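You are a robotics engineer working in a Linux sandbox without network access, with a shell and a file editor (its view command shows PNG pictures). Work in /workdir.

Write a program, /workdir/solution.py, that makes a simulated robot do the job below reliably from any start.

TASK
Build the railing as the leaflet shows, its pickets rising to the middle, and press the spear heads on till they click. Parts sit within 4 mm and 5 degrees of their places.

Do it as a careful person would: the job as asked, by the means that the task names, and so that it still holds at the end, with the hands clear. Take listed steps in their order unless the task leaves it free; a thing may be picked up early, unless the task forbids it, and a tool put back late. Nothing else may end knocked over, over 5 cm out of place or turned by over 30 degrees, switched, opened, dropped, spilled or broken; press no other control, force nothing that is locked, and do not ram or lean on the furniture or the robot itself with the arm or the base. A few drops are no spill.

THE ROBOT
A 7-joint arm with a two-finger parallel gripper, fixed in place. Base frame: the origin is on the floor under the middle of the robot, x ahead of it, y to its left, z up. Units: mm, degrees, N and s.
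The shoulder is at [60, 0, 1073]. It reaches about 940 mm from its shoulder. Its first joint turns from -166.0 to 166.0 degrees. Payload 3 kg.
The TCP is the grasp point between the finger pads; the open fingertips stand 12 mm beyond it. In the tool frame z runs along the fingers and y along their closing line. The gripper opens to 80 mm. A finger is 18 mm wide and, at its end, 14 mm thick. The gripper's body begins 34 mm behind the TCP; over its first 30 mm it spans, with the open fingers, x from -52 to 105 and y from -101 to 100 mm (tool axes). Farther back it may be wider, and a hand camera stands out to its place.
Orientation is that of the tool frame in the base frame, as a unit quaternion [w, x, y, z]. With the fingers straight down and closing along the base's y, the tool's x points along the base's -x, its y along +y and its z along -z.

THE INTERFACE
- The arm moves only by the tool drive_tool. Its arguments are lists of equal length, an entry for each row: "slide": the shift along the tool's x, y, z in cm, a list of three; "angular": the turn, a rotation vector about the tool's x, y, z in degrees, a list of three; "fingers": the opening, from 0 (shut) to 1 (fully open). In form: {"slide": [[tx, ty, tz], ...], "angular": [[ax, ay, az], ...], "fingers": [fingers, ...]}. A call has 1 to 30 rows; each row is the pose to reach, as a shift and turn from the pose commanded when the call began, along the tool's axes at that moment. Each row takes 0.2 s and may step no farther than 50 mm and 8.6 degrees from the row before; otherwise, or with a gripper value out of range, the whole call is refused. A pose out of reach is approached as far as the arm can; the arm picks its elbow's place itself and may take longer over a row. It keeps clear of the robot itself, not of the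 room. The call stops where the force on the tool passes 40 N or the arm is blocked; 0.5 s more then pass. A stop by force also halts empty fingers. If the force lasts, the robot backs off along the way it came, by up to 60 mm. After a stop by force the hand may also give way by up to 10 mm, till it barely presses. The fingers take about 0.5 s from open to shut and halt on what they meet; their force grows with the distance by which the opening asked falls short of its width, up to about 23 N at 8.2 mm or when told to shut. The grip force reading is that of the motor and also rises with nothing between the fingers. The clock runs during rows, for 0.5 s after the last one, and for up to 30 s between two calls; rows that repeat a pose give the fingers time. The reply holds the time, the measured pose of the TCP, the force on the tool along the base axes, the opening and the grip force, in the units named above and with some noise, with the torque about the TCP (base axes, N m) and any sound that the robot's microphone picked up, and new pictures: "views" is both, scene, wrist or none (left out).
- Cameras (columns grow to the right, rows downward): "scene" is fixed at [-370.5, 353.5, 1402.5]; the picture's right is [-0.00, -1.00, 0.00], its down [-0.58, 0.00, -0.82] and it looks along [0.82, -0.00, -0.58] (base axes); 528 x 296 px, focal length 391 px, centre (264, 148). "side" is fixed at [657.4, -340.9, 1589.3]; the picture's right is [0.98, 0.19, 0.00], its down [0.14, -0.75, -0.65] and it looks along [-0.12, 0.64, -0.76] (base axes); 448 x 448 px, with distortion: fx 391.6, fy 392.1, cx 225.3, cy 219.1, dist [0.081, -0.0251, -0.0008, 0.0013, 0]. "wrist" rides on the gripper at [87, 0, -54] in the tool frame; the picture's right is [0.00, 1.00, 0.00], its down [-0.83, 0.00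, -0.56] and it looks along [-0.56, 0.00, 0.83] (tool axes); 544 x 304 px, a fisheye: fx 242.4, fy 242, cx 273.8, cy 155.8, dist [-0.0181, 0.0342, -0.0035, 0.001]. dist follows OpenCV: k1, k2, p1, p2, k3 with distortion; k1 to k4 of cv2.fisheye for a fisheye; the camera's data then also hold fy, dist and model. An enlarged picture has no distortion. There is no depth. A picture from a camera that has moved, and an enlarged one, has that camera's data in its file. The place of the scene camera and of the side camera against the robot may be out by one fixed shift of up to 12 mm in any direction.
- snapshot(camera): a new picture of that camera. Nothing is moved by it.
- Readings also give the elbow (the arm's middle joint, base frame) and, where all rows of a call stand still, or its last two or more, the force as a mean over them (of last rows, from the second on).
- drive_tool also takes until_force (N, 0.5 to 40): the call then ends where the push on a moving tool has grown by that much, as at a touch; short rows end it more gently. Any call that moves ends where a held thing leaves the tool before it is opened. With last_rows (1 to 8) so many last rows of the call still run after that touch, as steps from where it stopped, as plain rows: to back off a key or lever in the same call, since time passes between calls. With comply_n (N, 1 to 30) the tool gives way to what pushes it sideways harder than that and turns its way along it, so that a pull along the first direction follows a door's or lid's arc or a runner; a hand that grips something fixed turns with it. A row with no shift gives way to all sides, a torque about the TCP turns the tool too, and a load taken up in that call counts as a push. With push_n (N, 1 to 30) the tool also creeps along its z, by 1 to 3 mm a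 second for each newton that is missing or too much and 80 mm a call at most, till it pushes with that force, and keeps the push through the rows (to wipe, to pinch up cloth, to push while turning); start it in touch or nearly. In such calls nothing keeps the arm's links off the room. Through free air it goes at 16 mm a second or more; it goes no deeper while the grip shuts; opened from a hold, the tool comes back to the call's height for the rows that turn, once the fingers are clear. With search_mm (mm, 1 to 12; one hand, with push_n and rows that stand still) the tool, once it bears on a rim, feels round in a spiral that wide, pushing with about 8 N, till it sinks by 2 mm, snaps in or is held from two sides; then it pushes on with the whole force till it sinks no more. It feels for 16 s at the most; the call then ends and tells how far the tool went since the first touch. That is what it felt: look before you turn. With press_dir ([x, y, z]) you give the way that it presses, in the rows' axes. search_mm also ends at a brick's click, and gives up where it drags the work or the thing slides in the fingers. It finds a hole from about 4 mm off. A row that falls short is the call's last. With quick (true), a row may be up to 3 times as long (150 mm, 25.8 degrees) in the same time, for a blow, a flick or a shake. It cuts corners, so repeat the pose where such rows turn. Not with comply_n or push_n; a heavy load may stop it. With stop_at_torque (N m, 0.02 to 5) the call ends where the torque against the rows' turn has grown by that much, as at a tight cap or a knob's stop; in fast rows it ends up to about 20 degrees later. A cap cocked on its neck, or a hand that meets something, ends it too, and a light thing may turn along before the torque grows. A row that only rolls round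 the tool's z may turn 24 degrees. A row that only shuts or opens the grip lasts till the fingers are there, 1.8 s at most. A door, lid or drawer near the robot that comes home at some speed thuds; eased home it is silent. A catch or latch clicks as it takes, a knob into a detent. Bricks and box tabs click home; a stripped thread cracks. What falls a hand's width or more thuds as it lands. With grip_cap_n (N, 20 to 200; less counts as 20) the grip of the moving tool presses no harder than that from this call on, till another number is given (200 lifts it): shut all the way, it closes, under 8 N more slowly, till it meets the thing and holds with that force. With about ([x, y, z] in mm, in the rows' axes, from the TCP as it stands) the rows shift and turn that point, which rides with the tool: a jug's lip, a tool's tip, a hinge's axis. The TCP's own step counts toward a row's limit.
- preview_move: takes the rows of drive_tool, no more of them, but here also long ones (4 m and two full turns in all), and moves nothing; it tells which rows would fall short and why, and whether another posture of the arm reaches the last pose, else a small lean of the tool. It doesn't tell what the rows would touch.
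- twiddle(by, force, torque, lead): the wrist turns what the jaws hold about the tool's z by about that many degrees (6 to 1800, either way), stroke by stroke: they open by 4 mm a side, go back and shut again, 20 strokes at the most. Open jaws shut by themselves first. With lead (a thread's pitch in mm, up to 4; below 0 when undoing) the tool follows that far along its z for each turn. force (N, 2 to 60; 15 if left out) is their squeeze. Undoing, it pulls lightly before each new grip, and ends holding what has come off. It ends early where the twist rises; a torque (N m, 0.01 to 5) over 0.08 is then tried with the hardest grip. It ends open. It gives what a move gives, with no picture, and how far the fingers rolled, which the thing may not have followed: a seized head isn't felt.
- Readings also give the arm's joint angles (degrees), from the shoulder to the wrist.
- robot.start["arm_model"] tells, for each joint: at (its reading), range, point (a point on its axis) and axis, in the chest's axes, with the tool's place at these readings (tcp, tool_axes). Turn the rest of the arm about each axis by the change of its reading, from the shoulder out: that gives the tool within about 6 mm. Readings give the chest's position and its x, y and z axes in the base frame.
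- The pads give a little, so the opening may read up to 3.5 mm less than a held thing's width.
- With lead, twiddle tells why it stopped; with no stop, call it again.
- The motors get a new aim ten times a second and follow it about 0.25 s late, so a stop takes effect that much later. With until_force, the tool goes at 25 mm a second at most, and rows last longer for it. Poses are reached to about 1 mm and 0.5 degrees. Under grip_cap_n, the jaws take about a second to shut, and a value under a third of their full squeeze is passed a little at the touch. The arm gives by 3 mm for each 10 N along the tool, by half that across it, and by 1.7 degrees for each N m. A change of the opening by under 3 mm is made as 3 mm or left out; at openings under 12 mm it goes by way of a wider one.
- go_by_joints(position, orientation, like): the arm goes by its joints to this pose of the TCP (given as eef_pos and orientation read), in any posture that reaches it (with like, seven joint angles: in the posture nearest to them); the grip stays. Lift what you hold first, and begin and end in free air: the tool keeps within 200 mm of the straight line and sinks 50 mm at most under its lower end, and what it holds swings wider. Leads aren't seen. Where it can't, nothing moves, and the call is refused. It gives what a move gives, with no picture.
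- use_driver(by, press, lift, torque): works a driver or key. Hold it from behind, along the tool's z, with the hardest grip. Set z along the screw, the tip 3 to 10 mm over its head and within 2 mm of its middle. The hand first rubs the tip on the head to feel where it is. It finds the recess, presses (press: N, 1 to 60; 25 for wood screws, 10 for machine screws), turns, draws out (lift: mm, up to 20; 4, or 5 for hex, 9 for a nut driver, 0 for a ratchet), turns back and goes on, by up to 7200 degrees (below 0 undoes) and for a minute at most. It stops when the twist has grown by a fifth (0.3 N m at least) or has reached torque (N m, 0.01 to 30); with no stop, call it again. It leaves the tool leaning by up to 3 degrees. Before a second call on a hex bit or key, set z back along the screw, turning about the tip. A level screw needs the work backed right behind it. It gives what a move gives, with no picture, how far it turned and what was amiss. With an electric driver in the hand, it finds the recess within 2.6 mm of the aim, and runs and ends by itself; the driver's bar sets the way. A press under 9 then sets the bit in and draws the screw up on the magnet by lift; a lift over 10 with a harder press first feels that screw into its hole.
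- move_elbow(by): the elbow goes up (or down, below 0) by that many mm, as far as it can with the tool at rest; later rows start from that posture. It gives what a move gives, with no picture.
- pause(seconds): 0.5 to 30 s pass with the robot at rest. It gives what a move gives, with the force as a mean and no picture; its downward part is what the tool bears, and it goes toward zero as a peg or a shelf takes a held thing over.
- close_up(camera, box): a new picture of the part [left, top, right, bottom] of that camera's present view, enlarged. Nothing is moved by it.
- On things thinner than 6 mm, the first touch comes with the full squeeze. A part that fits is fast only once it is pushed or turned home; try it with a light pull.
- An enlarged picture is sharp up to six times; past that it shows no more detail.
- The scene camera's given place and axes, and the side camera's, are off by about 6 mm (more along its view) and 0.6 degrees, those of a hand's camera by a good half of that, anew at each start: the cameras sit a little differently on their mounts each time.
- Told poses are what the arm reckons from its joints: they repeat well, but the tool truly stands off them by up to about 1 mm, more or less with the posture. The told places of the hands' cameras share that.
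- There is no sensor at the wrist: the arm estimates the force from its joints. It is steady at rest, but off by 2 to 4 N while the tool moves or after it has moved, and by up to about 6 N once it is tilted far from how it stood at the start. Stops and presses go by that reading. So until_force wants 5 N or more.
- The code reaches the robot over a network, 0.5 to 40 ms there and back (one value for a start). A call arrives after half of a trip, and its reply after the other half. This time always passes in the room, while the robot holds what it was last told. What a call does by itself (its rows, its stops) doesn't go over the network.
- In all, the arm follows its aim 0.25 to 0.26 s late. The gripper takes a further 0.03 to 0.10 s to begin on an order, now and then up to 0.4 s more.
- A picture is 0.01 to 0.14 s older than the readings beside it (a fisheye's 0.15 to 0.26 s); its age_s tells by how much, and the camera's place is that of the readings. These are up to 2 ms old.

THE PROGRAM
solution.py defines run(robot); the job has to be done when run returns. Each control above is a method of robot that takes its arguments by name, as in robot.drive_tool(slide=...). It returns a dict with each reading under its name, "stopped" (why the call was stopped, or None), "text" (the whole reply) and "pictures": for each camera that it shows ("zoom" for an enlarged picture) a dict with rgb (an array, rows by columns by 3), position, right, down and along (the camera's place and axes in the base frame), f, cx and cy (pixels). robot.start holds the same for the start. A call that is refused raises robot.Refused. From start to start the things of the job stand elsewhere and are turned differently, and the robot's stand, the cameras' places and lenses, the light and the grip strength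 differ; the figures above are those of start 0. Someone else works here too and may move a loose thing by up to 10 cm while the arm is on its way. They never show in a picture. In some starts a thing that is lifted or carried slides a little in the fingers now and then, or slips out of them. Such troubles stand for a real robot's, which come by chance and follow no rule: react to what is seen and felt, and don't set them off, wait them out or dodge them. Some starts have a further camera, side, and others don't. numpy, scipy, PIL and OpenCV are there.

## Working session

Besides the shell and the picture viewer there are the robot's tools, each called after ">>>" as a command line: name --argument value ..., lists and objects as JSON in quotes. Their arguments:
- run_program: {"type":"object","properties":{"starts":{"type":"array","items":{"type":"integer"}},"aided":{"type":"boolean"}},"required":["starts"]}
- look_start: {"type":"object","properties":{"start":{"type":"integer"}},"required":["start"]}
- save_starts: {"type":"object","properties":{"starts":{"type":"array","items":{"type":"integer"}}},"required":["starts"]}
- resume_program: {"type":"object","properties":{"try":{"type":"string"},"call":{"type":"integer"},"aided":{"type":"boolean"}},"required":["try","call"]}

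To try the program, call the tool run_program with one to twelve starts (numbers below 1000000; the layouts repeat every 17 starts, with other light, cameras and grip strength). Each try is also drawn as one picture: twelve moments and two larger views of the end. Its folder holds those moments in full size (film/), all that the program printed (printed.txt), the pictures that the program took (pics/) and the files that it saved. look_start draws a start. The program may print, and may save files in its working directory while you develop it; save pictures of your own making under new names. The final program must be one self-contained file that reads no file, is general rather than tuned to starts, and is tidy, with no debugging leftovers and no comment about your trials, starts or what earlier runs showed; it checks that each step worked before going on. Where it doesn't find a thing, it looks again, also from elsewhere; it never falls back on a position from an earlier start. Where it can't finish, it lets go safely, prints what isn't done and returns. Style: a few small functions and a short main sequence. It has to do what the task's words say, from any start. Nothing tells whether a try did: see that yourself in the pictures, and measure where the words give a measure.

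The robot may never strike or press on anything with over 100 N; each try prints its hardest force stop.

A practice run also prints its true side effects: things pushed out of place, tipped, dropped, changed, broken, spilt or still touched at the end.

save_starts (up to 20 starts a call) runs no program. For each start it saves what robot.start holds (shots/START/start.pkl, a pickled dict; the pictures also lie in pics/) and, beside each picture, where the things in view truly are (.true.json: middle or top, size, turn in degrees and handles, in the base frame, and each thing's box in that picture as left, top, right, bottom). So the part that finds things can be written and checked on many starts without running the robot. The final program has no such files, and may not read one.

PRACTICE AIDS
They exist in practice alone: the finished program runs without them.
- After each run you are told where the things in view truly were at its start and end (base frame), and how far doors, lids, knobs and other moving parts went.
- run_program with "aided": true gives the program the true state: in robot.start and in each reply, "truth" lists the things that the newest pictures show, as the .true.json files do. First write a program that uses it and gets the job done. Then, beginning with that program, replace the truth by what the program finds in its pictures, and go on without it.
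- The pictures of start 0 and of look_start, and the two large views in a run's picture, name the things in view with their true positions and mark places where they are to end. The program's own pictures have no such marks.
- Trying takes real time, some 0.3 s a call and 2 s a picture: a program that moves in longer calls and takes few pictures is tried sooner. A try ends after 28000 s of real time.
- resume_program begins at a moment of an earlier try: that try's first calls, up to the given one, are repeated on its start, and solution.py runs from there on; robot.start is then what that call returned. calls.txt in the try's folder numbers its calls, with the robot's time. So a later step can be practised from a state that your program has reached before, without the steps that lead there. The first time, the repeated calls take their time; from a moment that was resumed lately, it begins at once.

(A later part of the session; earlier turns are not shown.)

```bash
cd /workdir && cat src/30_vision.py
```

```text
# ---------------------------------------------------------------- fitting shapes to pictures

# For each shade of a colour: log(R/G), log(B/G) and log(G) against the table top's own, and how widely each scatters
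COLOURS = {"table": [((0.0, 0.0, -0.1), (0.045, 0.045, 0.4))],
           "red": [((0.66, -0.29, -0.55), (0.11, 0.07, 0.45))],
           "brass": [((0.22, -0.58, 0.15), (0.045, 0.11, 0.5))],
           "wood": [((0.32, -0.41, 0.0), (0.045, 0.06, 0.35))],
           "paper": [((0.15, -0.2, 0.75), (0.07, 0.09, 0.25))],
           "iron": [((0.15, -0.14, -0.65), (0.06, 0.07, 0.4)), ((0.07, -0.06, -1.2), (0.07, 0.07, 0.2)),
                    ((0.115, -0.115, 0.15), (0.025, 0.025, 0.35))]}


def tints(rgb):
    r, g, b = np.log(cv2.GaussianBlur(rgb.astype(np.float32), (0, 0), 1.0) + 4).transpose(2, 0, 1)
    return np.dstack([r - g, b - g, g])


class View:
    """An undistorted picture from the wrist camera, with the tool's pose and opening at the time."""

    def __init__(self, picture, opening, lens=LENS, table_tint=None):
        axes = Rotation.from_matrix(np.array([picture[k] for k in ("right", "down", "along")]).T)
        self.tool = pose(axes.as_matrix(), picture["position"]) @ inverse(LENS)
        self.eye, self.opening, self.table_tint = self.tool @ lens, opening, table_tint
        self.f, self.centre = picture["f"], np.array([picture["cx"], picture["cy"]]) - 0.5
        self.rgb, self.hand = picture["rgb"], [(fingers(round(opening)), self.tool), (PALM, self.tool)]
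        self.size = np.array(self.rgb.shape[1::-1])
        self.lab = cv2.cvtColor(self.rgb.astype(np.float32) / 255, cv2.COLOR_RGB2Lab) * np.float32([1, 1.5, 1.5])

    @cached_property
    def colours(self):
        """For each colour, how likely each pixel is to be of it."""
        tint = tints(self.rgb) - self.table_tint
        odds = [sum(np.exp(-0.5 * np.sum(((tint - mean) / spread) ** 2, 2)) for mean, spread in np.float32(shades))
                for shades in COLOURS.values()]
        total = sum(odds) + 0.003
        return {name: np.float16(odd / total) for name, odd in zip(COLOURS, odds)}

    def detail(self):
        """The fine pattern of light and dark, outside the hand."""
        light = self.lab[..., 0]
        return np.tanh((cv2.GaussianBlur(light, (0, 0), 1.5) - cv2.GaussianBlur(light, (0, 0), 5)) / 1.5) * self.outside([])

    def project(self, points):
        """Pixels of points given in the camera's axes."""
        return points[..., :2] / np.maximum(points[..., 2:], 1) * self.f + self.centre

    def pixels(self, T, points):
        return self.project(carry(inverse(self.eye) @ T, points))

    def holds(self, pixels, margin=4):
        return np.all((pixels > margin) & (pixels < self.size - margin), -1)

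    def sample(self, image, pixels):
        column, row = np.moveaxis(np.clip(pixels.round(), 0, self.size - 1).astype(int), -1, 0)
        return np.float32(image[row, column])

    def open_to(self, T, points, others):
        """Which of the points are in the picture and behind nothing."""
        shown = self.holds(self.pixels(T, points))
        shown[shown] = unhidden(self.eye[:3, 3], carry(T, points[shown]), [*others, *self.hand])
        return shown

    def edges_of(self, shape, T, others=()):
        """The points on the shape's edges that this view shows, and the edges' directions there."""
        ray = carry(inverse(T), self.eye[:3, 3]) - shape.points
        ray /= length(ray)[:, None]
        one, other = np.sum(ray * shape.one, 1), np.sum(ray * shape.other, 1)
        shown = np.where(shape.sharp, np.maximum(one, other) > 0.02, one * other < 0)
        shown &= (abs(np.sum(ray * shape.ways, 1)) < 0.97) & self.holds(self.pixels(T, shape.points))
        shown &= shown.cumsum() % (1 + shown.sum() // 400) == 0
        shown[shown] = self.open_to(T, shape.points[shown], [(shape, T), *others])
        return shape.points[shown], shape.ways[shown]

    def lines(self, C, points, ways):
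        """Pixels and unit normals of edge points; C takes the points to the camera's axes."""
        pixels = self.project(carry(C, points))
        along = self.project(carry(C, points + 0.1 * ways)) - pixels
        return pixels, along[:, ::-1] * (1, -1) / length(along)[:, None]

    def nearest_edge(self, pixels, normals, reach):
        """How far along each normal the likeliest edge lies, and how clear it is (0 to 1)."""
        step = max(0.5, reach / 6)
        across = np.arange(-16, 17) * step
        along = np.array([-2, 0, 2])[:, None, None] * (normals[:, ::-1] * (1, -1))[:, None, None]
        grid = np.float32(pixels[:, None, None] + across[:, None] * normals[:, None, None] + along)
        grid = grid.reshape(len(pixels), -1, 2)
        colours = cv2.remap(self.lab, grid, None, cv2.INTER_LINEAR, borderMode=cv2.BORDER_REPLICATE)
        colours = sum(np.split(colours, 3, axis=1)) / 3
        colours = cv2.GaussianBlur(colours, (7, 1), max(0.8, 0.9 / step))
        strength = length(np.gradient(colours, axis=1)) / min(step, 1)
        clear = strength / (strength + 1.0)
        peak = (strength >= np.roll(strength, 1, 1)) & (strength > np.roll(strength, -1, 1))
        best = (peak * clear ** 2 * np.exp(-0.5 * (across / reach) ** 2))[:, 1:-1].argmax(1) + 1
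        a, b, c = (strength[np.arange(len(best)), best + k] for k in (-1, 0, 1))
        offset = across[best] + step * np.clip(0.5 * (a - c) / np.minimum(a - 2 * b + c, -1e-6), -1, 1)
        return offset, b ** 2 / (b ** 2 + 0.8 ** 2)

    @cached_property
    def grain(self):
        """Per pixel, the cosine and sine of twice the direction across the edge there."""
        gy, gx = np.gradient(cv2.GaussianBlur(self.lab, (0, 0), 1.2), axis=(0, 1))
        xx, yy, xy = (gx * gx).sum(2), (gy * gy).sum(2), (gx * gy).sum(2)
        return np.float16(cv2.GaussianBlur(np.dstack([xx - yy, 2 * xy]) / (xx + yy + 0.7)[..., None], (0, 0), 2.0))

    def match(self, T, points, ways, shifts):
        """For each shift of T, how many of the points lie on an edge that runs their way."""
        C = inverse(self.eye) @ T
        nx, ny = self.lines(C, points, ways)[1].T
        pixels = self.project(carry(C, points) + (shifts @ self.eye[:3, :3])[:, None])
        return np.sum(self.sample(self.grain, pixels) * np.c_[nx * nx - ny * ny, 2 * nx * ny], (1, 2))

    def outside(self, things):
        """A mask of the pixels that show none of the things, nor the hand."""
        mask = np.ones(self.rgb.shape[:2], np.float32)
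        for shape, T in [*things, *self.hand]:
            for solid in shape.solids:
                corners = carry(inverse(self.eye) @ T, solid)
                if corners[:, 2].min() > 10:
                    cv2.fillConvexPoly(mask, cv2.convexHull(self.project(corners).round().astype(np.int32)), 0)
        return cv2.erode(mask, np.ones((5, 5)))

    def weighted(self, colour, mask):
        return np.dstack([self.colours[colour] * mask, mask])

    def flattened(self, image, origin, cell, size):
        """The image as it lies on a level square of cells, the first of them at origin."""
        C = inverse(self.eye) @ shift(*origin)
        lens = np.array([[self.f, 0, self.centre[0]], [0, self.f, self.centre[1]], [0, 0, 1]])
        warp = lens @ (C[:3, [0, 1, 3]] * (cell, cell, 1))
        return cv2.warpPerspective(image, warp, (size, size), flags=cv2.INTER_LINEAR | cv2.WARP_INVERSE_MAP)


def unhidden(eye, points, things):
    """Which of the points can be seen from the eye past the things (shape, pose)."""
    shown = np.ones(len(points), bool)
    if not len(points):
        return shown
    middle = points.mean(0)
    sight, spread = middle - eye, length(points - middle).max()
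    centres = np.array([T[:3, :3] @ shape.middle + T[:3, 3] for shape, T in things]).reshape(-1, 3) - eye
    along = np.clip(centres @ sight / (sight @ sight), 0, 1)
    for (shape, T), aside in zip(things, length(centres - along[:, None] * sight)):
        if aside > shape.radius + spread:
            continue
        origin, ends = (eye - T[:3, 3]) @ T[:3, :3], (points - T[:3, 3]) @ T[:3, :3]
        near = shown & np.all((np.minimum(ends, origin) < shape.high) & (np.maximum(ends, origin) > shape.low), 1)
        if near.any():
            shown[near] = ~shape.hides(origin, ends[near])
    return shown


def settle(pairs, cameras, spread, reaches):
    """Finds the numbers x that lay edge points on the pictures' edges.

    pairs holds (view, points, ways); cameras(x) gives, for each pair, the pose of its points in the
    camera; spread is how far each number is likely to be from 0. Returns x and the share of the
    points that then lie on an edge.
    """
    x, spread = np.zeros(len(spread)), np.asarray(spread, float)
    for reach in reaches:
        here = cameras(x)
        moved = [cameras(x + 0.01 * e) for e in np.eye(len(x))]
        slopes, misses, clears, reach_px = [], [], [], []
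        for i, (view, points, ways) in enumerate(pairs):
            pixels, normals = view.lines(here[i], points, ways)
            reach_px.append(np.full(len(points), max(1.0, reach * view.f / carry(here[i], points)[:, 2].mean())))
            miss, clear = view.nearest_edge(pixels, normals, reach_px[-1][0])
            slopes.append(np.array([np.sum((view.project(carry(m[i], points)) - pixels) * normals, 1) / 0.01
                                    for m in moved]).T)
            misses.append(miss)
            clears.append(clear)
        slope, miss, clear, reach_px = map(np.concatenate, (slopes, misses, clears, reach_px))
        change = np.zeros(len(x))
        for _ in range(5):
            rest = (miss - slope @ change) / reach_px
            weight = clear / (1 + 2 * rest ** 2) ** 2 / (2 * reach_px) ** 2
            change = np.linalg.solve(slope.T @ (slope * weight[:, None]) + np.diag(spread ** -2),
                                     slope.T @ (weight * miss) - x / spread ** 2)
        x += change
    return x, np.mean(clear * (abs(rest) < 1))


def shown_edges(views, shape, T, others):
    pairs = [(view, *view.edges_of(shape, T, others)) for view in views]
    return [pair for pair in pairs if len(pair[1]) > 8]


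def fit(views, kind, T, frame, spread, others, reach=1.5):
    """The pose near T whose edges fit the views, and how well they and its colour do (0 to 1).

    spread is how far T may be off, as a nudge in the axes of frame.
    """
    support, own = 0.0, inverse(frame) @ T
    for reaches in (np.geomspace(reach, 1, 2 + int(reach)), (0.7, 0.5, 0.4, 0.4)):
        pairs = shown_edges(views, kind.shape, frame @ own, others)
        if not pairs:
            return T, 0.0
        eyes = [inverse(view.eye) @ frame for view, _, _ in pairs]
        x, support = settle(pairs, lambda x: eyes @ (nudge(x) @ own), spread, reaches)
        own = nudge(x) @ own
    T, core = frame @ own, kind.shape.core[:200]
    shades = [kind.colour] + ["paper"] * (kind.colour == "brass")        # brass may glare
    shown = [(view, view.pixels(T, core[view.open_to(T, core, others)])) for view in views]
    colour = np.concatenate([sum(view.sample(view.colours[shade], pixels) for shade in shades) for view, pixels in shown])
    return T, support * min(1.0, (colour.sum() + 1) / (len(colour) + 3) / 0.5)


def search(views, kind, T, frame, span, others, least=0, trust=0.07):
    """Like fit, for a thing that may be off by as much as span; a pose far from T has to fit better by trust."""
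    radii = length(carry(inverse(frame) @ T, kind.shape.corners)[:, CROSSWISE]).max(0)
    strides = np.clip(kind.shape.step, 2, 3) * np.r_[1, 1, 1, np.degrees(1.5 / radii)]
    steps = [np.arange(-n, n + 1) * stride for n, stride in zip(span // strides, strides)]
    shifts = np.array(list(itertools.product(*steps[:3]))) @ frame[:3, :3].T
    found = []
    for turn in itertools.product(*steps[3:]):
        U = frame @ nudge((0, 0, 0, *turn)) @ inverse(frame) @ T
        pairs = shown_edges(views, kind.shape, U, others)
        score = sum((view.match(U, points, ways, shifts) for view, points, ways in pairs), np.zeros(len(shifts)))
        found.append((score.max() / (20 + sum(len(pair[1]) for pair in pairs)), shift(*shifts[score.argmax()]) @ U))
    starts = [T] + [U for _, U in sorted(found, key=lambda entry: -entry[0])[:2]]
    kept, *moved = (fit(views, kind, U, frame, np.clip(span, least, 3), others) for U in starts)
    best = max(moved, key=lambda entry: entry[1])
    T, support = best if best[1] > kept[1] + trust else kept
    if kind is COLLAR:
        return fit(views, kind, turned_by_hole(views, T, others), frame, np.clip(span, least, 3), others)
    return T, support


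def turned_by_hole(views, T, others):
    """A collar's pose, turned about its axis till its square hole lies where the views show it."""
    shape = COLLAR.shape
    hole = length(shape.points[:, :2]) < 9.5

    def score(U):
        shown = [(view, view.open_to(U, shape.points[hole], [(shape, U), *others])) for view in views]
        return sum(view.match(U, shape.points[hole][mask], shape.ways[hole][mask], np.zeros((1, 3)))[0] for view, mask in shown)

    return max((T @ spin("z", yaw) for yaw in sorted(np.arange(-45, 45, 1.5), key=abs)), key=score)


def shifted_by_rims(view, T, others):
    """The channel rail's pose, shifted across till its colour ends at both its rims."""
    rims = np.array([(x, y, 8.2) for x in range(-150, 151, 3) for y in (-12, 12)])
    rims = rims[view.open_to(T, rims, others)]

    def score(U):
        return sum(np.sign(inward) * view.sample(view.colours["red"], view.pixels(U, rims * (1, 1 - inward / 12, 1))).sum()
                   for inward in (-1.2, -0.8, -0.4, 0.4, 0.8, 1.2))

    return max((T @ shift(y=y) for y in sorted(np.arange(-35, 36) / 10, key=abs)), key=score)


def level(T, kind):
    """The level frame at the middle of a thing, headed along its length or, if that is upright, its x axis."""
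    along = T[:3, np.argmax(kind.shape.high - kind.shape.low)]
    return shift(*carry(T, kind.shape.middle)) @ spin("z", heading(along if abs(along[2]) < 0.7 else T[:3, 0]))


def colour_map(views, pictures, origin, cell, size):
    """The views' common word on a level square; pictures hold (value x weight, weight) for each."""
    total = sum(view.flattened(picture, origin, cell, size) for view, picture in zip(views, pictures))
    return total[..., 0] / (total[..., 1] + 0.3)


def spot(views, masks, kind, rest, centre, radius):
    """Scores and poses in which a thing resting so, within radius of centre, would fill a patch of its colour."""
    shape, cell = kind.shape, 2 * max(kind.shape.step, 2)
    rest = shift(*-carry(rest, shape.middle)[:2]) @ rest
    low, high = (-np.inf, -np.inf, 1), (np.inf, -50, 15) if kind is LEAFLET else (np.inf, np.inf, 51)        # the leaflet by its front edge
    core, halo = (carry(rest, points) for points in (shape.core, shape.halo))
    core, halo = (points[np.all((points > low) & (points < high), 1)][:100] for points in (core, halo))
    probes, weights = np.vstack([core, halo]), [1 / len(core)] * len(core) + [-0.8 / len(halo)] * len(halo)
    size, pad = int(2 * radius / cell), int(length(probes[:, :2]).max() / cell) + 2
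    corner = centre - (radius, radius, 0)
    pictures = [view.weighted(kind.colour, mask) for view, mask in zip(views, masks)]
    layers = {k: colour_map(views, pictures, corner + np.array([-pad, -pad, k]) * cell, cell, size + 2 * pad)
              for k in set(np.round(probes[:, 2] / cell))}
    best, yaws = np.zeros((size, size), np.float32), np.zeros((size, size))
    first, arc = (heading(centre) - 160, 140) if kind is LEAFLET else (0, 360 if kind in POINTED else 180)        # it faces the robot
    for yaw in first + np.arange(0, arc, np.degrees(1.5 / pad)):
        score = np.zeros_like(best)
        for (i, j, k), weight in zip(np.round(carry(spin("z", yaw), probes) / cell).astype(int), weights):
            score = cv2.scaleAdd(layers[k][pad + j:pad + j + size, pad + i:pad + i + size], weight, score)
        yaws[score > best] = yaw
        best = np.maximum(best, score)
    peaks = np.argwhere((best > 0.2) & (best == cv2.dilate(best, np.ones((7, 7)))))
    return [(best[j, i], shift(*(corner + (i * cell, j * cell, 0))) @ spin("z", yaws[j, i]) @ rest) for j, i in peaks]


def betters(places, scores):
    """For each of the places, how many in the same square of the table have a higher score."""
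    squares = places[:, :2] // 80 @ (1, 1000)
    order, counts = np.lexsort((-scores, squares)), np.zeros(len(scores))
    counts[order] = np.arange(len(order)) - np.searchsorted(squares[order], squares[order])
    return counts


def tumble(views, masks, kind, centre, radius):
    """Poses, best first, in which a thing in any attitude, within radius of centre, would fill a space of its colour."""
    shape, rng, cell, corner = kind.shape, np.random.default_rng(0), 3.5, centre - (radius, radius, 0)
    pictures = [view.weighted(kind.colour, mask) for view, mask in zip(views, masks)]
    space = np.array([np.float16(colour_map(views, pictures, corner + (0, 0, cell * k), cell, int(2 * radius / cell)) ** 2)
                      for k in range(72)]).T
    space[:, :, [0, -1]] = 0
    probes = np.float32(np.vstack([shape.core[:50], shape.halo[:50]]) - shape.middle)

    def scores(turns, places):
        cells = (probes @ np.float32(turns.as_matrix()).transpose(0, 2, 1) + np.float32(places[:, None] - corner)) / cell
        filled = space[tuple(np.clip(cells + 0.5, 0, np.array(space.shape) - 1).astype(np.int16).T)]
        return filled[:50].mean(0, float) - 0.8 * filled[50:].mean(0, float) + np.minimum(cells[:, :50, 2].min(1), 0) / 4

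    seeds = np.argwhere(space >= 0.3 * space.max())
    seeds = seeds[betters(cell * seeds, space[tuple(seeds.T)]) < 500]
    turns = Rotation.from_quat(rng.normal(size=(12000, 4)))
    places = corner + cell * rng.choice(seeds, len(turns)) - turns.apply(rng.choice(probes[:50], len(turns)))
    best = scores(turns, places)
    for stride in np.geomspace(10, 1, 120):
        keep = np.argsort(betters(places, best) / 1500 - best)[:max(300, int(len(best) * 0.96))]
        turns, places, best = turns[keep], places[keep], best[keep]
        reach = stride * rng.uniform(size=(len(best), 1))
        new_turns = turns * Rotation.from_rotvec(rng.normal(size=places.shape) * reach / length(shape.core.std(0)[CROSSWISE]))
        new_places = places + rng.normal(size=places.shape) * reach
        new = scores(new_turns, new_places)
        better = new > best
        turns[better], places[better], best[better] = new_turns[better], new_places[better], new[better]
    order = np.argsort(betters(places, best) / 100 - best)
    return [pose(turns[i].as_matrix(), places[i]) @ shift(*-shape.middle) for i in order]
```

```bash
cd /workdir && cat src/35_table.py; cat tools/digest.py tools/ed.py tools/show.py exp/w.py exp/w4.py
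```

```text
# ---------------------------------------------------------------- the table and what is on it

SEEN, SURE = 0.4, 0.6        # a fit better than this is taken for the thing, and than this ends the search
STOCK = {LEAFLET: 1, STAND: 1, SHORT: 2, MEDIUM: 2, LONG: 1, CHANNEL: 1, FLAT: 1, RING: 4, CRADLES: 1, TRESTLE: 1,
         COLLAR: 3, SPEAR: 5}


class Thing:
    """Something on the table; unpacks as its shape and its pose."""

    def __init__(self, kind, T, place=None, doubtful=False):
        self.kind, self.T, self.place, self.doubtful = kind, T, place, doubtful

    def __iter__(self):
        return iter((self.kind.shape, self.T))

    @property
    def middle(self):
        return carry(self.T, self.kind.shape.middle)

    @property
    def corners(self):
        return carry(self.T, self.kind.shape.corners)


class Table:
    """The table top as the views show it round a point near its middle: height, tint and outline."""

    def __init__(self, views, near):
        heights = near[2] + np.arange(-150, 151, 5)
        details = {view: view.detail() for view in views[:5]}
        self.centre = max((np.array([*near[:2], z]) for z in heights), key=lambda at: self.accord(details, at))
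        patch = np.concatenate([view.flattened(np.dstack([tints(view.rgb), view.outside([])]), self.centre - (200, 200, 0), 5, 80)
                                for view in views]).reshape(-1, 4)
        self.tint = np.median(patch[patch[:, 3] == 1, :3], 0)
        for view in views:
            view.table_tint = self.tint
        origin, cell, size = self.centre - (1000, 1000, 0), 5, 400
        top = colour_map(views, [view.weighted("table", view.outside([])) for view in views], origin, cell, size) > 0.5
        _, patches, stats, _ = cv2.connectedComponentsWithStats(cv2.morphologyEx(np.uint8(top), cv2.MORPH_OPEN, np.ones((3, 3))))
        middle, sides, angle = cv2.minAreaRect(cv2.findNonZero(np.uint8(patches == 1 + stats[1:, 4].argmax())))
        self.T, self.half = shift(*origin) @ shift(*np.array(middle) * cell) @ spin("z", angle), np.array(sides) * cell / 2

    @staticmethod
    def accord(details, centre):
        """How well the details of some views agree on what lies in the level plane through centre."""
        layers = np.array([view.flattened(detail, centre - (400, 400, 0), 4, 200) for view, detail in details.items()])
        return np.sum(layers.sum(0) ** 2) / (np.sum(layers ** 2) + 1e-6)

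    def mask(self, view):
        """The pixels of a view that have the table top behind them."""
        top = carry(self.T, np.mgrid[-1:1:40j, -1:1:40j, :1].reshape(3, -1).T * (*self.half - 10, 0))
        top = carry(inverse(view.eye), top + (0, 0, self.centre[2] - self.T[2, 3]))
        outline = cv2.convexHull(view.project(top[top[:, 2] > 50]).round().astype(np.int32))
        return cv2.fillConvexPoly(np.zeros(view.size[::-1], np.float32), outline, 1)

    def inset(self, points):
        """How far within the table's outline the points lie."""
        return np.min(self.half - abs(carry(inverse(self.T), points)[..., :2]), -1)


def lens_by_pads(views):
    """The camera's pose in the tool's axes, shifted so that it sees the finger pads where they are."""
    pairs = [(view, *pad_edges(view.opening)) for view in views]
    shifts = np.array(list(itertools.product(np.arange(-14, 15.0), repeat=3)))
    score = np.hstack([sum(view.match(view.tool, points, ways, part @ view.tool[:3, :3].T) for view, points, ways in pairs)
                       for part in np.split(shifts, 29)])
    seen = inverse(LENS) @ shift(*shifts[score.argmax()])
    x, _ = settle(pairs, lambda x: [seen @ shift(*x)] * len(pairs), (2, 2, 2), (1, 0.7, 0.5, 0.3, 0.3))
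    return inverse(seen @ shift(*x))


def lens_by_rail(views, lens, T):
    """The camera's pose, turned so that the views agree on the bottom rail near T; that rail; how well they do."""
    pairs = shown_edges(views, BASE.shape, T, [])
    tools = np.array([inverse(view.tool) @ T for view, _, _ in pairs])
    x, support = settle(pairs, lambda x: inverse(lens) @ nudge(x[:6]) @ tools @ nudge((*x[6:9], 0, 0, x[9])),
                        (0.03, 0.03, 0.03, 0.5, 0.5, 0.5, 20, 20, 20, 5), (10, 8, 6, 4, 3, 2, 1.5, 1, 1, 0.7, 0.7, 0.5))
    return inverse(nudge(x[:6])) @ lens, T @ nudge((*x[6:9], 0, 0, x[9])), support


def clash(kind, T, things, share=0.15):
    """Whether a thing at T would stand where one of the things is."""
    core = carry(T, kind.shape.core[:200])
    return any(np.mean(shape.gap(carry(inverse(U), core)) < 0) > share for shape, U in things)


def masks_for(views, table, kind, things):
    """For each view, the pixels over the table that show neither a thing's outline nor one that looks like a kind."""
    alike = [thing for thing in things if kind.colour in (thing.kind.colour, "wood") or thing.kind is LEAFLET
             or (kind.colour, thing.kind.colour) == ("brass", "wood")]
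    outlines = [cv2.morphologyEx(cv2.dilate(view.outside(things), np.ones((5, 5))), cv2.MORPH_GRADIENT, np.ones((5, 5))) for view in views]
    return [view.outside(alike) * table.mask(view) * (1 - outline) for view, outline in zip(views, outlines)]


def guesses(views, table, kind, rests, things):
    """Rough poses, best first, of things of a kind that rest on the table."""
    masks = masks_for(views, table, kind, things)
    spots = [entry for rest in rests for entry in spot(views, masks, kind, rest, table.centre, 650)]
    return [T for _, T in sorted(spots, key=lambda entry: -entry[0]) if table.inset(level(T, kind)[:3, 3]) > 0]


def measure(views, kind, T, things, play, sliding=False):
    """The pose of a thing that rests within play of T, or if sliding further along its length, and how well it fits."""
    seeing = [view for view in views if view.holds(view.pixels(T, kind.shape.middle), -50)]
    lengthwise, turn = max(play, min(50, sliding * kind.shape.radius / 1.6)), min(15, np.degrees(2 * play / kind.shape.radius))
    span = np.array([lengthwise, play, 0.3, 0.1, 0.1, turn])
    return search(seeing, kind, T, level(T, kind), span, things, trust=-0.05 if sliding else 0.07)


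def both_ways(kind, T):
    """A pose on the table and, for a thing with two unlike ends, the same turned end for end."""
    frame = level(T, kind)
    return [T, frame @ spin("z", 180) @ inverse(frame) @ T][:1 + (kind in POINTED)]


def least_support(kind):
    return 0.25 if kind.colour in ("wood", "paper") else SEEN


def resting(views, table, kind, rests, things, count):
    """Fits (pose, support) of things of a kind that rest on the table, till count of them are sure."""
    fits, tried, solid = [], 0, [thing for thing in things if thing.kind.colour != "wood"]
    for T in guesses(views, table, kind, rests, things):
        sure = [(kind.shape, U) for U, support in fits if support > SURE]
        if tried < 2 * (count + len(rests)) and len(sure) < count and not clash(kind, T, solid + sure):
            tried += 1
            fits += [measure(views, kind, U, things, max(6.0, 4 * kind.shape.step), sliding=True) for U in both_ways(kind, T)]
    return fits


def refits(views, kind, T, things):
    """Fits (pose, support) of a thing in any attitude whose place and long axis are roughly those of T."""
    shape, fits = kind.shape, []
    long = (shape.high - shape.low == max(shape.high - shape.low)) & (kind is not RING)
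    span = np.r_[np.where(long, min(24, shape.radius / 3), 4), np.where(long, 45, 0)]
    seeing = [view for view in views if view.holds(view.pixels(T, shape.middle), -50)]
    frames = [T @ shift(*shape.middle) @ spin("x", angle) for angle in range(0, 360, 15)]
    for frame in [max(frames, key=lambda frame: frame[2, 2])] if long[0] else frames[::12][:1 + (kind in POINTED)]:
        T = fit(seeing, kind, frame @ shift(*-shape.middle), frame, (5, 5, 5, 10, 10, 10), things, 5)[0]
        T, support = search(seeing, kind, T, T @ shift(*shape.middle), span, things, least=3, trust=0)
        shown = sum(view.open_to(T, shape.core[:100], things).mean() for view in seeing)
        fits.append((T, support * min(1.0, shown)))
    return fits


def askew(views, table, kind, things, count, centre, radius):
    """Fits of things of a kind in any attitude, as after a fall, within radius of centre, till count of them are sure."""
    rough, fits, sure = [], [], 0
    for T in tumble(views, masks_for(views, table, kind, things), kind, centre, radius):
        if len(rough) < (3 if sure >= count else 8) and not clash(kind, T, [*things, *rough], 0.3):
            rough.append((kind.shape, T))
            fits += refits(views, kind, T, things)
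            sure += fits[-1][1] > SURE
    return fits


def find(views, table, kind, things, count, fallen):
    """Up to count more things of a kind: as they were laid out, or if fallen in any way."""
    rests = kind.rests if fallen else [] if kind in PICKETS else kind.rests[:1]
    fits = resting(views, table, kind, rests, things, count) if rests else []
    log('find', kind.name, count, np.array([support for _, support in fits]))  #DEV
    fits = [(T, support, support > SURE and kind not in PICKETS) for T, support in fits]
    if fallen and kind in GRIPS and sum(support > SURE + 0.1 and sure for _, support, sure in fits) < count:
        fits += [(T, support - 0.04, False) for T, support in askew(views, table, kind, things, count, table.centre, 650)]
        log('askew', kind.name, np.array([support for _, support, _ in fits]))  #DEV
    found, solid = [], [thing for thing in things if thing.kind.colour != "wood"]
    for T, support, sure in sorted(fits, key=lambda entry: -entry[1]):
        if support > least_support(kind) and len(found) < count and not clash(kind, T, solid + found):
            found.append(Thing(kind, T, doubtful=fallen and kind in GRIPS and not sure))
            log('  found', kind.name, support, sure, carry(T, kind.shape.middle), np.degrees(np.arccos(T[2, 2] * .99999)), truly(kind, T))  #DEV
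    return found


def pickets_in(stand, views, things):
    """The missing pickets that are in their stand, with the lengths that go best with the tips shown."""
    wanted = [kind for kind in PICKETS for _ in range(missing(kind, things))]
    slots = [stand.T @ shift(x, 0, 5) for x in SLOTS]
    fits = [fit(views, SHORT, T, T, (2, 2, 0.3, 0.5, 0.5, 1), things, 3) for T in slots
            if not clash(SHORT, T, [thing for thing in things if thing is not stand])]
    poses = [T for T, support in sorted(fits, key=lambda entry: -entry[1]) if support > SEEN][:len(wanted)]
    marks = [np.cumsum([tip_shown(views, kind, T, things) - 0.5 for kind in PICKETS]) for T in poses]
    log('slots', np.array([support for _, support in fits]), np.array(marks))  #DEV
    kinds = max(itertools.permutations(wanted, len(poses)),
                key=lambda kinds: sum(mark[PICKETS.index(kind)] for mark, kind in zip(marks, kinds)))
    return [Thing(kind, T) for kind, T in zip(kinds, poses)]


def tip_shown(views, kind, T, things):
    """The share of the edges of a picket's last 19 mm that the views show."""
    shown, count = 0.0, 3
    for view, points, ways in shown_edges(views, kind.shape, T, things):
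        tip = points[:, 2] > kind.shape.high[2] - 19
        if tip.any():
            miss, clear = view.nearest_edge(*view.lines(inverse(view.eye) @ T, points[tip], ways[tip]), 1.5)
            shown, count = shown + clear @ (abs(miss) < 1.5), count + tip.sum()
    return shown / count


def missing(kind, things):
    return STOCK[kind] - sum(thing.kind is kind for thing in things)


def take_stock(views, table, things, fallen):
    """Adds to the things those that are missing and that the views show; if fallen, in any attitude."""
    for kind in STOCK:
        if kind is PICKETS[0]:
            things += [found for stand in things if stand.kind is STAND for found in pickets_in(stand, views, things)]
        if missing(kind, things):
            things += find(views, table, kind, things, missing(kind, things), fallen)


def first_sight(views, pad_views, near):
    """The camera's true pose in the hand, the table and the bottom rail, or None without that rail."""
    lens = lens_by_pads(pad_views)
    for view in views:
        view.eye = view.tool @ lens
    table = Table(views, near)
    for T in guesses(views, table, BASE, BASE.rests, [])[:5]:
        T = search(views, BASE, T, level(T, BASE), np.array([14, 6, 14, 0.1, 0.1, 1.5]), [])[0]
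        true_lens, T, support = lens_by_rail(views, lens, T)
        log('rail', [support])  #DEV
        if support > 0.6:
            for view in views:
                view.eye = view.tool @ true_lens
            table.centre[2] = T[2, 3]
            return true_lens, table, Thing(BASE, T)
    return None


import sys,re
import numpy as np
def nums(s): return np.array([float(x) for x in re.findall(r'-?\d+\.?\d*(?:e-?\d+)?',s)])
for d in sys.argv[1:]:
    print('==',d); pic=0; lowers=0; fmax=0; cur=''
    for l in open(d+'/log.txt'):
        l=l.rstrip()
        if l.startswith('   pic'): pic=int(l.split()[1]); continue
        if l.startswith('transfer'): lowers=0; cur=l
        if l.startswith('   mv'):
            F=nums(l.split(' F ')[1].split(']')[0]); call=l.split()[1]
            if 'snap' not in l and np.linalg.norm(F)>9: print(pic,'call',call,'force',F,cur[9:30])
            if 'heard' in l and 'snap' not in l: print(pic,'call',call,l[l.index('heard'):][:70],cur[9:30])
            if 'out of reach' in l: print(pic,'call',call,'out of reach',cur[9:30])
        elif l.startswith('  held'):
            v=nums(l.split('TRUE')[0])
            if v[0]<0.55 or np.linalg.norm(v[1:4])>2.5 or np.linalg.norm(v[4:])>2: print(pic,l[:120])
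        elif l.startswith('  lower'):
            lowers+=1
            if lowers>1: print(pic,'call',call,'again',l)
        elif l.startswith('  sits'):
            v=nums(l.split('TRUE')[0])
            if v[0]<0.45 or np.linalg.norm(v[1:4])>3: print(pic,l[:120])
        elif l.startswith('  locate'):
            v=nums(l.split('TRUE')[0])
            if v[0]<0.55 or np.linalg.norm(v[1:4])>4: print(pic,l[:120])
        elif l.startswith('  base'):
            v=nums(l)
            if v[0]>0.4 and (np.linalg.norm(v[1:4])>1.5 or abs(v[6])>0.3): print(pic,l[:120])
        elif l.startswith('transfer'):
            if 'halt' in l: print(pic,l[:100])
        elif l.startswith(("TROUBLE","REFUSED","end","things","PUT","INJ","  found","  tips","  groove")) and not (l.startswith("  found") and pic<11): print(pic,'call',call,l[:140])
def sub(f,a,b):
    f='/workdir/src/'+f; s=open(f).read(); assert s.count(a)==1,(f,a,s.count(a)); open(f,'w').write(s.replace(a,b))
def between(f,a,z,b):
    f='/workdir/src/'+f; s=open(f).read(); assert s.count(a)==1,(f,a,s.count(a)); i=s.index(a); j=s.index(z,i+1) if z else len(s); open(f,'w').write(s[:i]+b+s[j:])
exec(open('/workdir/tools/dev.py').read())
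run=sys.argv[1]; idx=[int(a) for a in sys.argv[2].split(',')]; size=int(sys.argv[3]) if len(sys.argv)>3 else 500
vs=load_views(run,idx); ims=[]
for i in idx:
    v=vs[i]; th=[(KINDS[n].shape,(v.tool@inverse(v.state['hold']) if h else T)) for n,T,h,p in v.state['things']]
    im=draw(v,th if len(sys.argv)<5 else [],th,gam=.8); im=cv2.resize(im,(size,size),interpolation=cv2.INTER_AREA); cv2.putText(im,str(i),(5,20),0,.7,(0,255,255),2); ims.append(im)
mont(ims,'/workdir/tmp/a.png',min(len(ims),1500//size))
exec(open('/workdir/tools/dev.py').read())
import time
def log(*a): pass
class Tb(Table):
    def __init__(s,T,half,centre): s.T,s.half,s.centre=T,half,centre
class FakeRobot:
    def __init__(s,n): s.start=pickle.load(open(f'/workdir/shots/{n%17}/start.pkl','rb'))
def work_at(run,pic):
    n=int(run.split('start')[1]); v=load_views(run,[pic])[pic]; w=Work(FakeRobot(n))
    _,*tb=pickle.load(open(run+'/things.pkl','rb')); w.table=Tb(*tb); w.table.tint=v.table_tint
    w.things=[Thing(KINDS[k],T) for k,T,h,p in v.state['things']]; w.base=w.things[0]; w.steps=design(w.base)
    for t,(k,T,h,p) in zip(w.things,v.state['things']):
        if p: t.place=min((pl for s in w.steps for pl in s if pl.kind is t.kind),key=lambda pl:length(pl.T[:3,3]-T[:3,3]))
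    w.table.centre[2]=w.base.T[2,3]
    return w,v
def desc(l):
    tool=l.place.T@l.hold
    return f"g{GRIPS[l.place.kind].index(l.grip)} t{np.degrees(np.arccos(-tool[2,2]))*(-1 if tool[2,0]>0 else 1):.0f} c{l.cost:.1f}"
def plan_view(w,extra=(),name='a'):
    im=np.full((900,900,3),255,'u1'); P=lambda p:(450-(np.atleast_2d(p)[:,1::-1]-w.table.centre[1::-1])*0.75).round().astype(np.int32)
    cv2.polylines(im,[P(carry(w.table.T,square(2,0)*(*w.table.half,0)))],True,(0,0,0))
    for col,ts in (((0,0,200),w.things),((0,160,0),extra)):
      for s,T in ts:
        for so in s.solids: cv2.polylines(im,[cv2.convexHull(P(carry(T,so)))],True,col)
    cv2.circle(im,tuple(P(w.arm.chain.shoulder)[0].tolist()),8,(255,0,0))
    for p in w.poles: cv2.circle(im,tuple(P(np.array(p))[0].tolist()),8,(0,0,0))
    cv2.imwrite(f'/workdir/tmp/{name}.png',im)
exec(open('/workdir/exp/w.py').read())
def chain_plan(w,kind,n=5):
    places=[p for s in w.steps for p in open_places(w,s) if p.kind is kind]
    for _ in range(n):
        t0=time.time()
        try: t,on=choose(w,places)
        except Trouble as e: print('  ',e,[len(ways_to(w,t,GRIPS[kind])) for t in w.loose(kind)]); return False
        a=min(ways_to(w,t,on).values(),key=lambda l:l.cost+on[l.grip].cost); b=on[a.grip]
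        r=w.room(w.others(t)).route(a.q,b.q,round(a.grip.width),(kind.shape,inverse(a.hold)))
        print('  ',desc(a),'>',desc(b),'goal' if b.place.base else ('halt',b.place.T[:3,3].round(),b.place.T[2,2].round()),'' if r else 'NO ROUTE',round(time.time()-t0),flush=True); t.T=b.place.T
        if b.place.base: return True
if __name__=='__main__':
  for run,pic,kind in (('55',42,MEDIUM),('73',105,RING),('75',123,RING)):
    print(run); chain_plan(work_at('/workdir/runs/019_start'+run,pic)[0],kind)
```

```bash
cd /workdir && export OMP_NUM_THREADS=1 OPENBLAS_NUM_THREADS=1; python tools/digest.py runs/022_start75 | cut -c1-170 | head -50; grep -n "mv 18[0-9] \|mv 17[5-9] " runs/022_start75/log.txt | cut -c1-330
```

```text
== runs/022_start75
10 call 32 things {} z 739.75 cpu 72.09
36 call 187 force [13.1 -3.   7.2] collar grip 89 0.18 1
36 call 187 heard: thud stopped: the held thing left the tool; the commanded pose  collar grip 89 0.18 1
36 call 187 TROUBLE a collar slipped out of the fingers
45   sits collar 0.0 [-1.87 -0.79 -1.89  3.33  0.63  0.03]
45   sits collar 0.0 [ 0.38 -0.87 -1.29  2.25  1.38  0.17]
45 call 215   found collar 0.75 True [266.59 544.97 754.75] 90.03 TRUE [ 1.6 -0.  -0.3] tilt 90
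45 call 215 things {} z 739.79 cpu 185.24
51 call 254 heard: thud stopped: the held thing left the tool; the commanded pose  collar grip 78 1.73 3
51 call 254 TROUBLE a collar slipped out of the fingers
60   sits collar 0.0 [ 0.48 -0.23 -0.95  2.03 -0.35 -0.45]
60 call 281   found collar 0.7 True [231.75 608.61 754.74] 90.0 TRUE [ 0.8  0.6 -0.3] tilt 90
60 call 281 things {} z 739.74 cpu 248.75
60 call 281 TROUBLE no collar is in sight and within reach
69 call 309 things {} z 739.74 cpu 302.34
69 call 309 TROUBLE no collar is in sight and within reach
78 call 337 things {} z 739.74 cpu 348.53
78 call 337 TROUBLE no collar is in sight and within reach
78 call 340 end 647.8 376.27
233:   mv 175 288.5 [ 612.8  366.9 1018.8] err [ 0.58 -0.55  0.27 -0.32 -0.42 -0.22] F [-1.0, -0.4, 1.6] gap 79.6 0.0 q [ 31  22   3  96   0  62 -59]  mean force: [-1.07, -0.29, 1.55]
238:   mv 178 304.1 [131.6 559.2 916.7] err [-0.2   0.07 -0.2   0.22  0.12  0.03] F [-1.4, -0.6, 0.4] gap 79.6 0.0 q [ 80  15   3 124  -1  41 -93] 
239:   mv 179 305.0 [132.  559.  856.6] err [ 0.21  0.25 -0.1   0.21  0.    0.14] F [-1.3, -1.8, 1.3] gap 79.6 0.0 q [ 79  22   4 125  -2  34 -92] 
242:   mv 182 308.0 [132.2 559.7 856.4] err [ 0.12 -0.29  0.3  -0.37 -0.1  -0.34] F [-1.7, -2.1, 1.1] gap 35.1 0.0 q [ 79  22   3 124  -2  34 -90]  mean force: [-1.77, -2.02, 1.03]
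243:   mv 183 311.1 [131.8 559.9 791.3] err [-0.3  -0.45  0.43 -0.37 -0.1  -0.34] F [-1.7, -1.3, 0.6] gap 35.1 0.2 q [ 79  30   3 123  -4  27 -89] 
244:   mv 184 312.5 [131.8 560.  791.3] err [-0.31 -0.55  0.43 -0.37 -0.1  -0.34] F [-2.1, -0.4, 0.5] gap 21.4 27.7 q [ 79  30   3 123  -4  27 -89]  mean force: [-1.97, -0.67, 0.5]
245:   mv 185 313.6 [132.3 559.1 811.8] err [ 0.28  0.29 -0.07 -0.37 -0.1  -0.34] F [-0.4, -0.6, -1.4] gap 21.4 27.5 q [ 78  28   4 124  -4  29 -89] 
246:   mv 186 314.7 [131.6 559.4 856.6] err [-0.45  0.07  0.1  -0.37 -0.1  -0.34] F [-1.0, -0.7, -1.0] gap 21.4 27.6 q [ 78  22   5 124  -3  34 -89] 
247:   mv 187 316.5 [376.4 560.  985. ] err [-41.54  29.8   33.3    1.36   0.54  -9.81] F [13.1, -3.0, 7.2] gap 0.0 20.7 q [ 61  20   0 104  -1  54 -71] the held thing left the tool; the commanded pose is now the measured one heard: thud stopped: the held thing left the tool; the commanded pose is now the measured one
249:   mv 188 317.7 [373.8 561.5 986. ] err [ 0.4  -0.22  0.14 -0.13  0.22 -0.01] F [-2.0, -0.7, -0.2] gap 0.0 20.6 q [ 61  21   0 104  -2  55 -70] 
250:   mv 189 319.2 [373.7 561.6 986.1] err [ 0.26 -0.22  0.04 -0.18  0.11 -0.01] F [-2.1, -0.6, -0.4] gap 80.0 0.1 q [ 61  21   0 104  -2  55 -70]  mean force: [-2.04, -0.75, -0.33]
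```

```bash
cd /workdir && awk '/mv 215 /,/mv 256 /' runs/022_start75/log.txt | cut -c1-250; cat runs/022_start75/printed.txt | tail -20
```

```text
   mv 215 350.1 [ 672.6  182.3 1223.7] err [ 0.26 -0.96  0.11  0.15 -0.11  0.17] F [-1.1, -3.9, 0.2] gap 80.0 0.1 q [  22   -5   -5  116   -1   31 -179] 
   pic 45 f 405.5
  base 0.87 [ 0.13 -0.81 -0.17  0.   -0.   -0.05]
  sits collar 0.0 [-1.87 -0.79 -1.89  3.33  0.63  0.03] 
  sits collar 0.0 [ 0.38 -0.87 -1.29  2.25  1.38  0.17] 
slots [0.03 0.03 0.02 0.02 0.03] []
find collar 1 [0.75]
  found collar 0.75 True [266.59 544.97 754.75] 90.03 TRUE [ 1.6 -0.  -0.3] tilt 90
things {} z 739.79 cpu 185.24
transfer collar grip 4 0.27 1.23 tops 65 189.0 goal [128.   0.  63.]
   mv 218 387.5 [347.3 452.6 857.2] err [-0.31 -0.25  0.    0.08  0.06 -0.17] F [-1.2, -1.5, 1.0] gap 80.0 0.1 q [ 58  18   0 130   0  32  31] 
   pic 46 f 1184.2
  locate collar 0.91 [-0.42 -0.25 -0.04  0.01 -0.    3.87] TRUE [ 0.5 -0.2  0.3] tilt 0
   mv 221 390.5 [346.5 452.4 857. ] err [-0.3   0.12  0.3   0.09  0.07  0.03] F [-1.0, -1.7, 0.4] gap 35.5 0.2 q [ 57  18   0 130   0  32  28]  mean force: [-0.94, -1.61, 0.42]
   mv 222 393.7 [346.2 451.9 791.7] err [ 0.21 -0.16  0.07  0.09  0.07  0.03] F [-1.1, -1.0, 0.3] gap 35.5 0.0 q [ 57  27   0 129  -1  24  28] 
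   mv 223 395.0 [346.2 451.9 791.7] err [ 0.21 -0.16  0.07  0.09  0.07  0.03] F [-1.4, -1.0, 0.5] gap 22.2 27.5 q [ 57  27   0 129  -1  24  28]  mean force: [-1.26, -0.89, 0.47]
   mv 224 396.1 [346.3 451.7 811.3] err [ 0.22 -0.38  0.47  0.09  0.07  0.03] F [-1.2, -1.1, -1.2] gap 22.2 27.5 q [ 57  24   0 130  -1  26  28] 
   mv 225 397.4 [346.1 451.3 856.5] err [ 0.59 -0.63  0.8   0.06  0.18  0.03] F [-1.3, -0.6, -1.2] gap 22.2 28.2 q [ 57  18   1 131  -1  32  28] 
   mv 226 401.2 [ 423.2  540.3 1078.3] err [ 0.35  0.12 -0.11  0.   -0.02  0.25] F [-1.9, -1.2, -1.2] gap 22.2 27.9 q [ 56  18   0  94   0  69 -81] 
   mv 227 402.1 [ 423.8  540.6 1018.8] err [ 0.59 -0.51 -0.61  0.11 -0.06 -0.01] F [-0.6, -1.1, -0.9] gap 22.2 28.5 q [ 55  20   1  99   0  61 -81] 
   pic 47 f 449.6
  held collar 0.78 [ 1.01  0.07 -0.71  0.12 -0.24  1.49] TRUE [ 0.5 -0.2  0.2] tilt 0
  base 0.84 [-0.19 -0.05 -0.07 -0.    0.   -0.02]
   mv 230 404.9 [424.  539.7 985.8] err [-0.24  0.38  0.25 -0.22  0.26 -0.17] F [-1.1, 0.3, -0.6] gap 22.2 27.9 q [ 55  22   1 101   0  57 -80] 
   pic 48 f 486.3
  held collar 0.81 [-0.13  0.06  0.1   0.07  0.01 -0.01] TRUE [ 0.7 -0.  -0.4] tilt 0
  base 0.98 [ 0.04 -0.03 -0.02 -0.    0.    0.03]
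  lower collar low 61.4 rise 144.0
   mv 233 407.6 [424.9 539.5 980.2] err [ 0.78 -0.09 -0.36  0.24  0.04  0.36] F [-0.8, -0.7, -0.2] gap 22.2 28.4 q [ 55  22   1 102   0  56 -80] 
   mv 234 409.6 [424.8 540.4 965.8] err [ 0.08 -0.67  0.04  0.24  0.04  0.36] F [-0.8, -1.0, -0.2] gap 22.2 27.8 q [ 55  24   1 102   0  54 -80] 
   mv 235 413.1 [424.4 540.5 891.4] err [-0.28 -0.46 -0.16  0.24  0.04  0.36] F [-1.0, -1.4, -0.1] gap 22.2 28.2 q [ 54  30   2 104  -1  46 -79] 
   mv 236 414.4 [425.2 540.3 891.3] err [ 0.44 -0.87 -0.06  0.   -0.24  0.22] F [-0.5, -1.6, 1.5] gap 35.5 0.0 q [ 54  30   2 104  -1  46 -80]  mean force: [-0.66, -1.54, 1.31]
   mv 237 416.3 [ 424.4  540.  1018.7] err [ 0.07 -0.1   0.14  0.   -0.24  0.22] F [-0.5, -2.0, 0.9] gap 35.5 0.0 q [ 53  20   4  99  -1  60 -79] 
   mv 238 417.9 [ 424.3  540.1 1018.8] err [-0.07 -0.1   0.04  0.   -0.24  0.22] F [-0.5, -2.0, 1.0] gap 80.0 0.1 q [ 53  20   4  99  -1  60 -79]  mean force: [-0.48, -1.95, 1.0]
   pic 49 f 1088.3
  base 0.98 [-0.06 -0.2  -0.09 -0.    0.    0.02]
  sits collar 0.77 [ 0.21  0.43  0.49 -0.05 -0.05  0.75] TRUE [1.  0.1 0.1] tilt 0
transfer collar grip 61 1.69 4.0 tops 65 229.0 goal [ 0.  0. 63.]
   mv 241 427.8 [266.7 544.8 823.5] err [ 0.12 -0.63 -0.58  0.12  0.15  0.28] F [-1.2, -0.3, -0.2] gap 80.0 0.0 q [ 89  28 -16 127  44  14 -33] 
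   pic 50 f 902.3
  locate collar 0.81 [ -0.22   0.26  -0.7   -0.05  -0.09 -15.  ] TRUE [ 1.  -0.6 -0.3] tilt 90
transfer collar grip 78 1.73 3.97 tops 65 229.0 goal [ 0.  0. 63.]
   mv 244 433.4 [222.6 563.3 827.3] err [-0.1  -0.19 -0.19 -0.17 -0.12 -0.22] F [-1.6, 0.4, -0.4] gap 80.0 0.0 q [  64   29    8  117   15   38 -103] 
   mv 245 435.8 [266.3 544.7 883.2] err [ 0.46  0.52 -0.06 -0.04  0.09 -0.15] F [-0.8, -0.4, 0.1] gap 80.0 0.1 q [  44   30   26  107  -10   61 -174] 
   mv 246 436.7 [265.5 544.5 823.5] err [-0.07 -0.17 -0.18  0.03  0.01 -0.09] F [-0.4, -1.3, 1.5] gap 80.0 0.0 q [  45   36   25  107  -13   55 -173] 
   pic 51 f 893.7
  locate collar 0.79 [ 0.34  0.05 -0.08  0.01  0.01 -0.  ] TRUE [ 1.2 -0.7 -0.5] tilt 90
   mv 249 439.5 [266.1 545.4 823.6] err [ 0.2   0.16 -0.27  0.   -0.32  0.11] F [-1.3, -1.0, 1.1] gap 41.0 0.1 q [  46   37   25  106  -13   56 -173]  mean force: [-1.27, -1.05, 1.13]
   mv 250 442.6 [265.8 545.5 759.7] err [ 0.17 -0.16 -0.31  0.   -0.32  0.11] F [-1.9, -1.0, 0.9] gap 41.0 0.0 q [  48   44   22  104  -15   50 -172] 
   mv 251 444.0 [265.8 545.4 759.6] err [ 0.1  -0.11 -0.2   0.   -0.32  0.11] F [-1.8, -1.1, 0.8] gap 29.6 28.2 q [  48   44   22  104  -15   50 -172]  mean force: [-1.76, -1.01, 0.82]
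   mv 252 445.1 [265.1 544.9 779.8] err [-0.63 -0.6  -0.17 -0.02 -0.33 -0.05] F [-0.7, 0.1, 0.1] gap 29.6 27.6 q [  47   42   23  106  -14   52 -172] 
   mv 253 446.2 [265.4 545.5 823.4] err [ 0.11 -0.51  0.01  0.04 -0.42 -0.06] F [-0.8, -1.3, -0.8] gap 29.6 27.7 q [  46   37   25  106  -13   56 -173] 
   mv 254 448.5 [263.7 546.6 954.2] err [-0.02  0.08 -0.57 -0.03  0.13  0.17] F [-1.3, -0.6, 0.6] gap 0.0 17.9 q [  42   25   30  104   -8   70 -175] the held thing left the tool; the commanded pose is now the measured one heard: thud stopped: the he
TROUBLE a collar slipped out of the fingers
   mv 255 449.6 [262.8 548.  954.9] err [ 0.11  0.1   0.01  0.03 -0.04  0.19] F [-1.6, -0.7, 0.3] gap 0.0 17.8 q [  42   25   30  104   -8   70 -174] 
   mv 256 451.3 [262.8 547.9 954.9] err [ 0.02  0.14  0.03  0.01 -0.05  0.04] F [-1.6, -0.7, 0.4] gap 79.6 0.1 q [  42   25   30  104   -8   70 -174]  mean force: [-1.65, -0.74, 0.34]
Stopped because no collar is in sight and within reach. Not done: collar, channel rail, ring, ring, ring, ring, flat rail, spear head, spear head, spear head, spear head, spear head.
```

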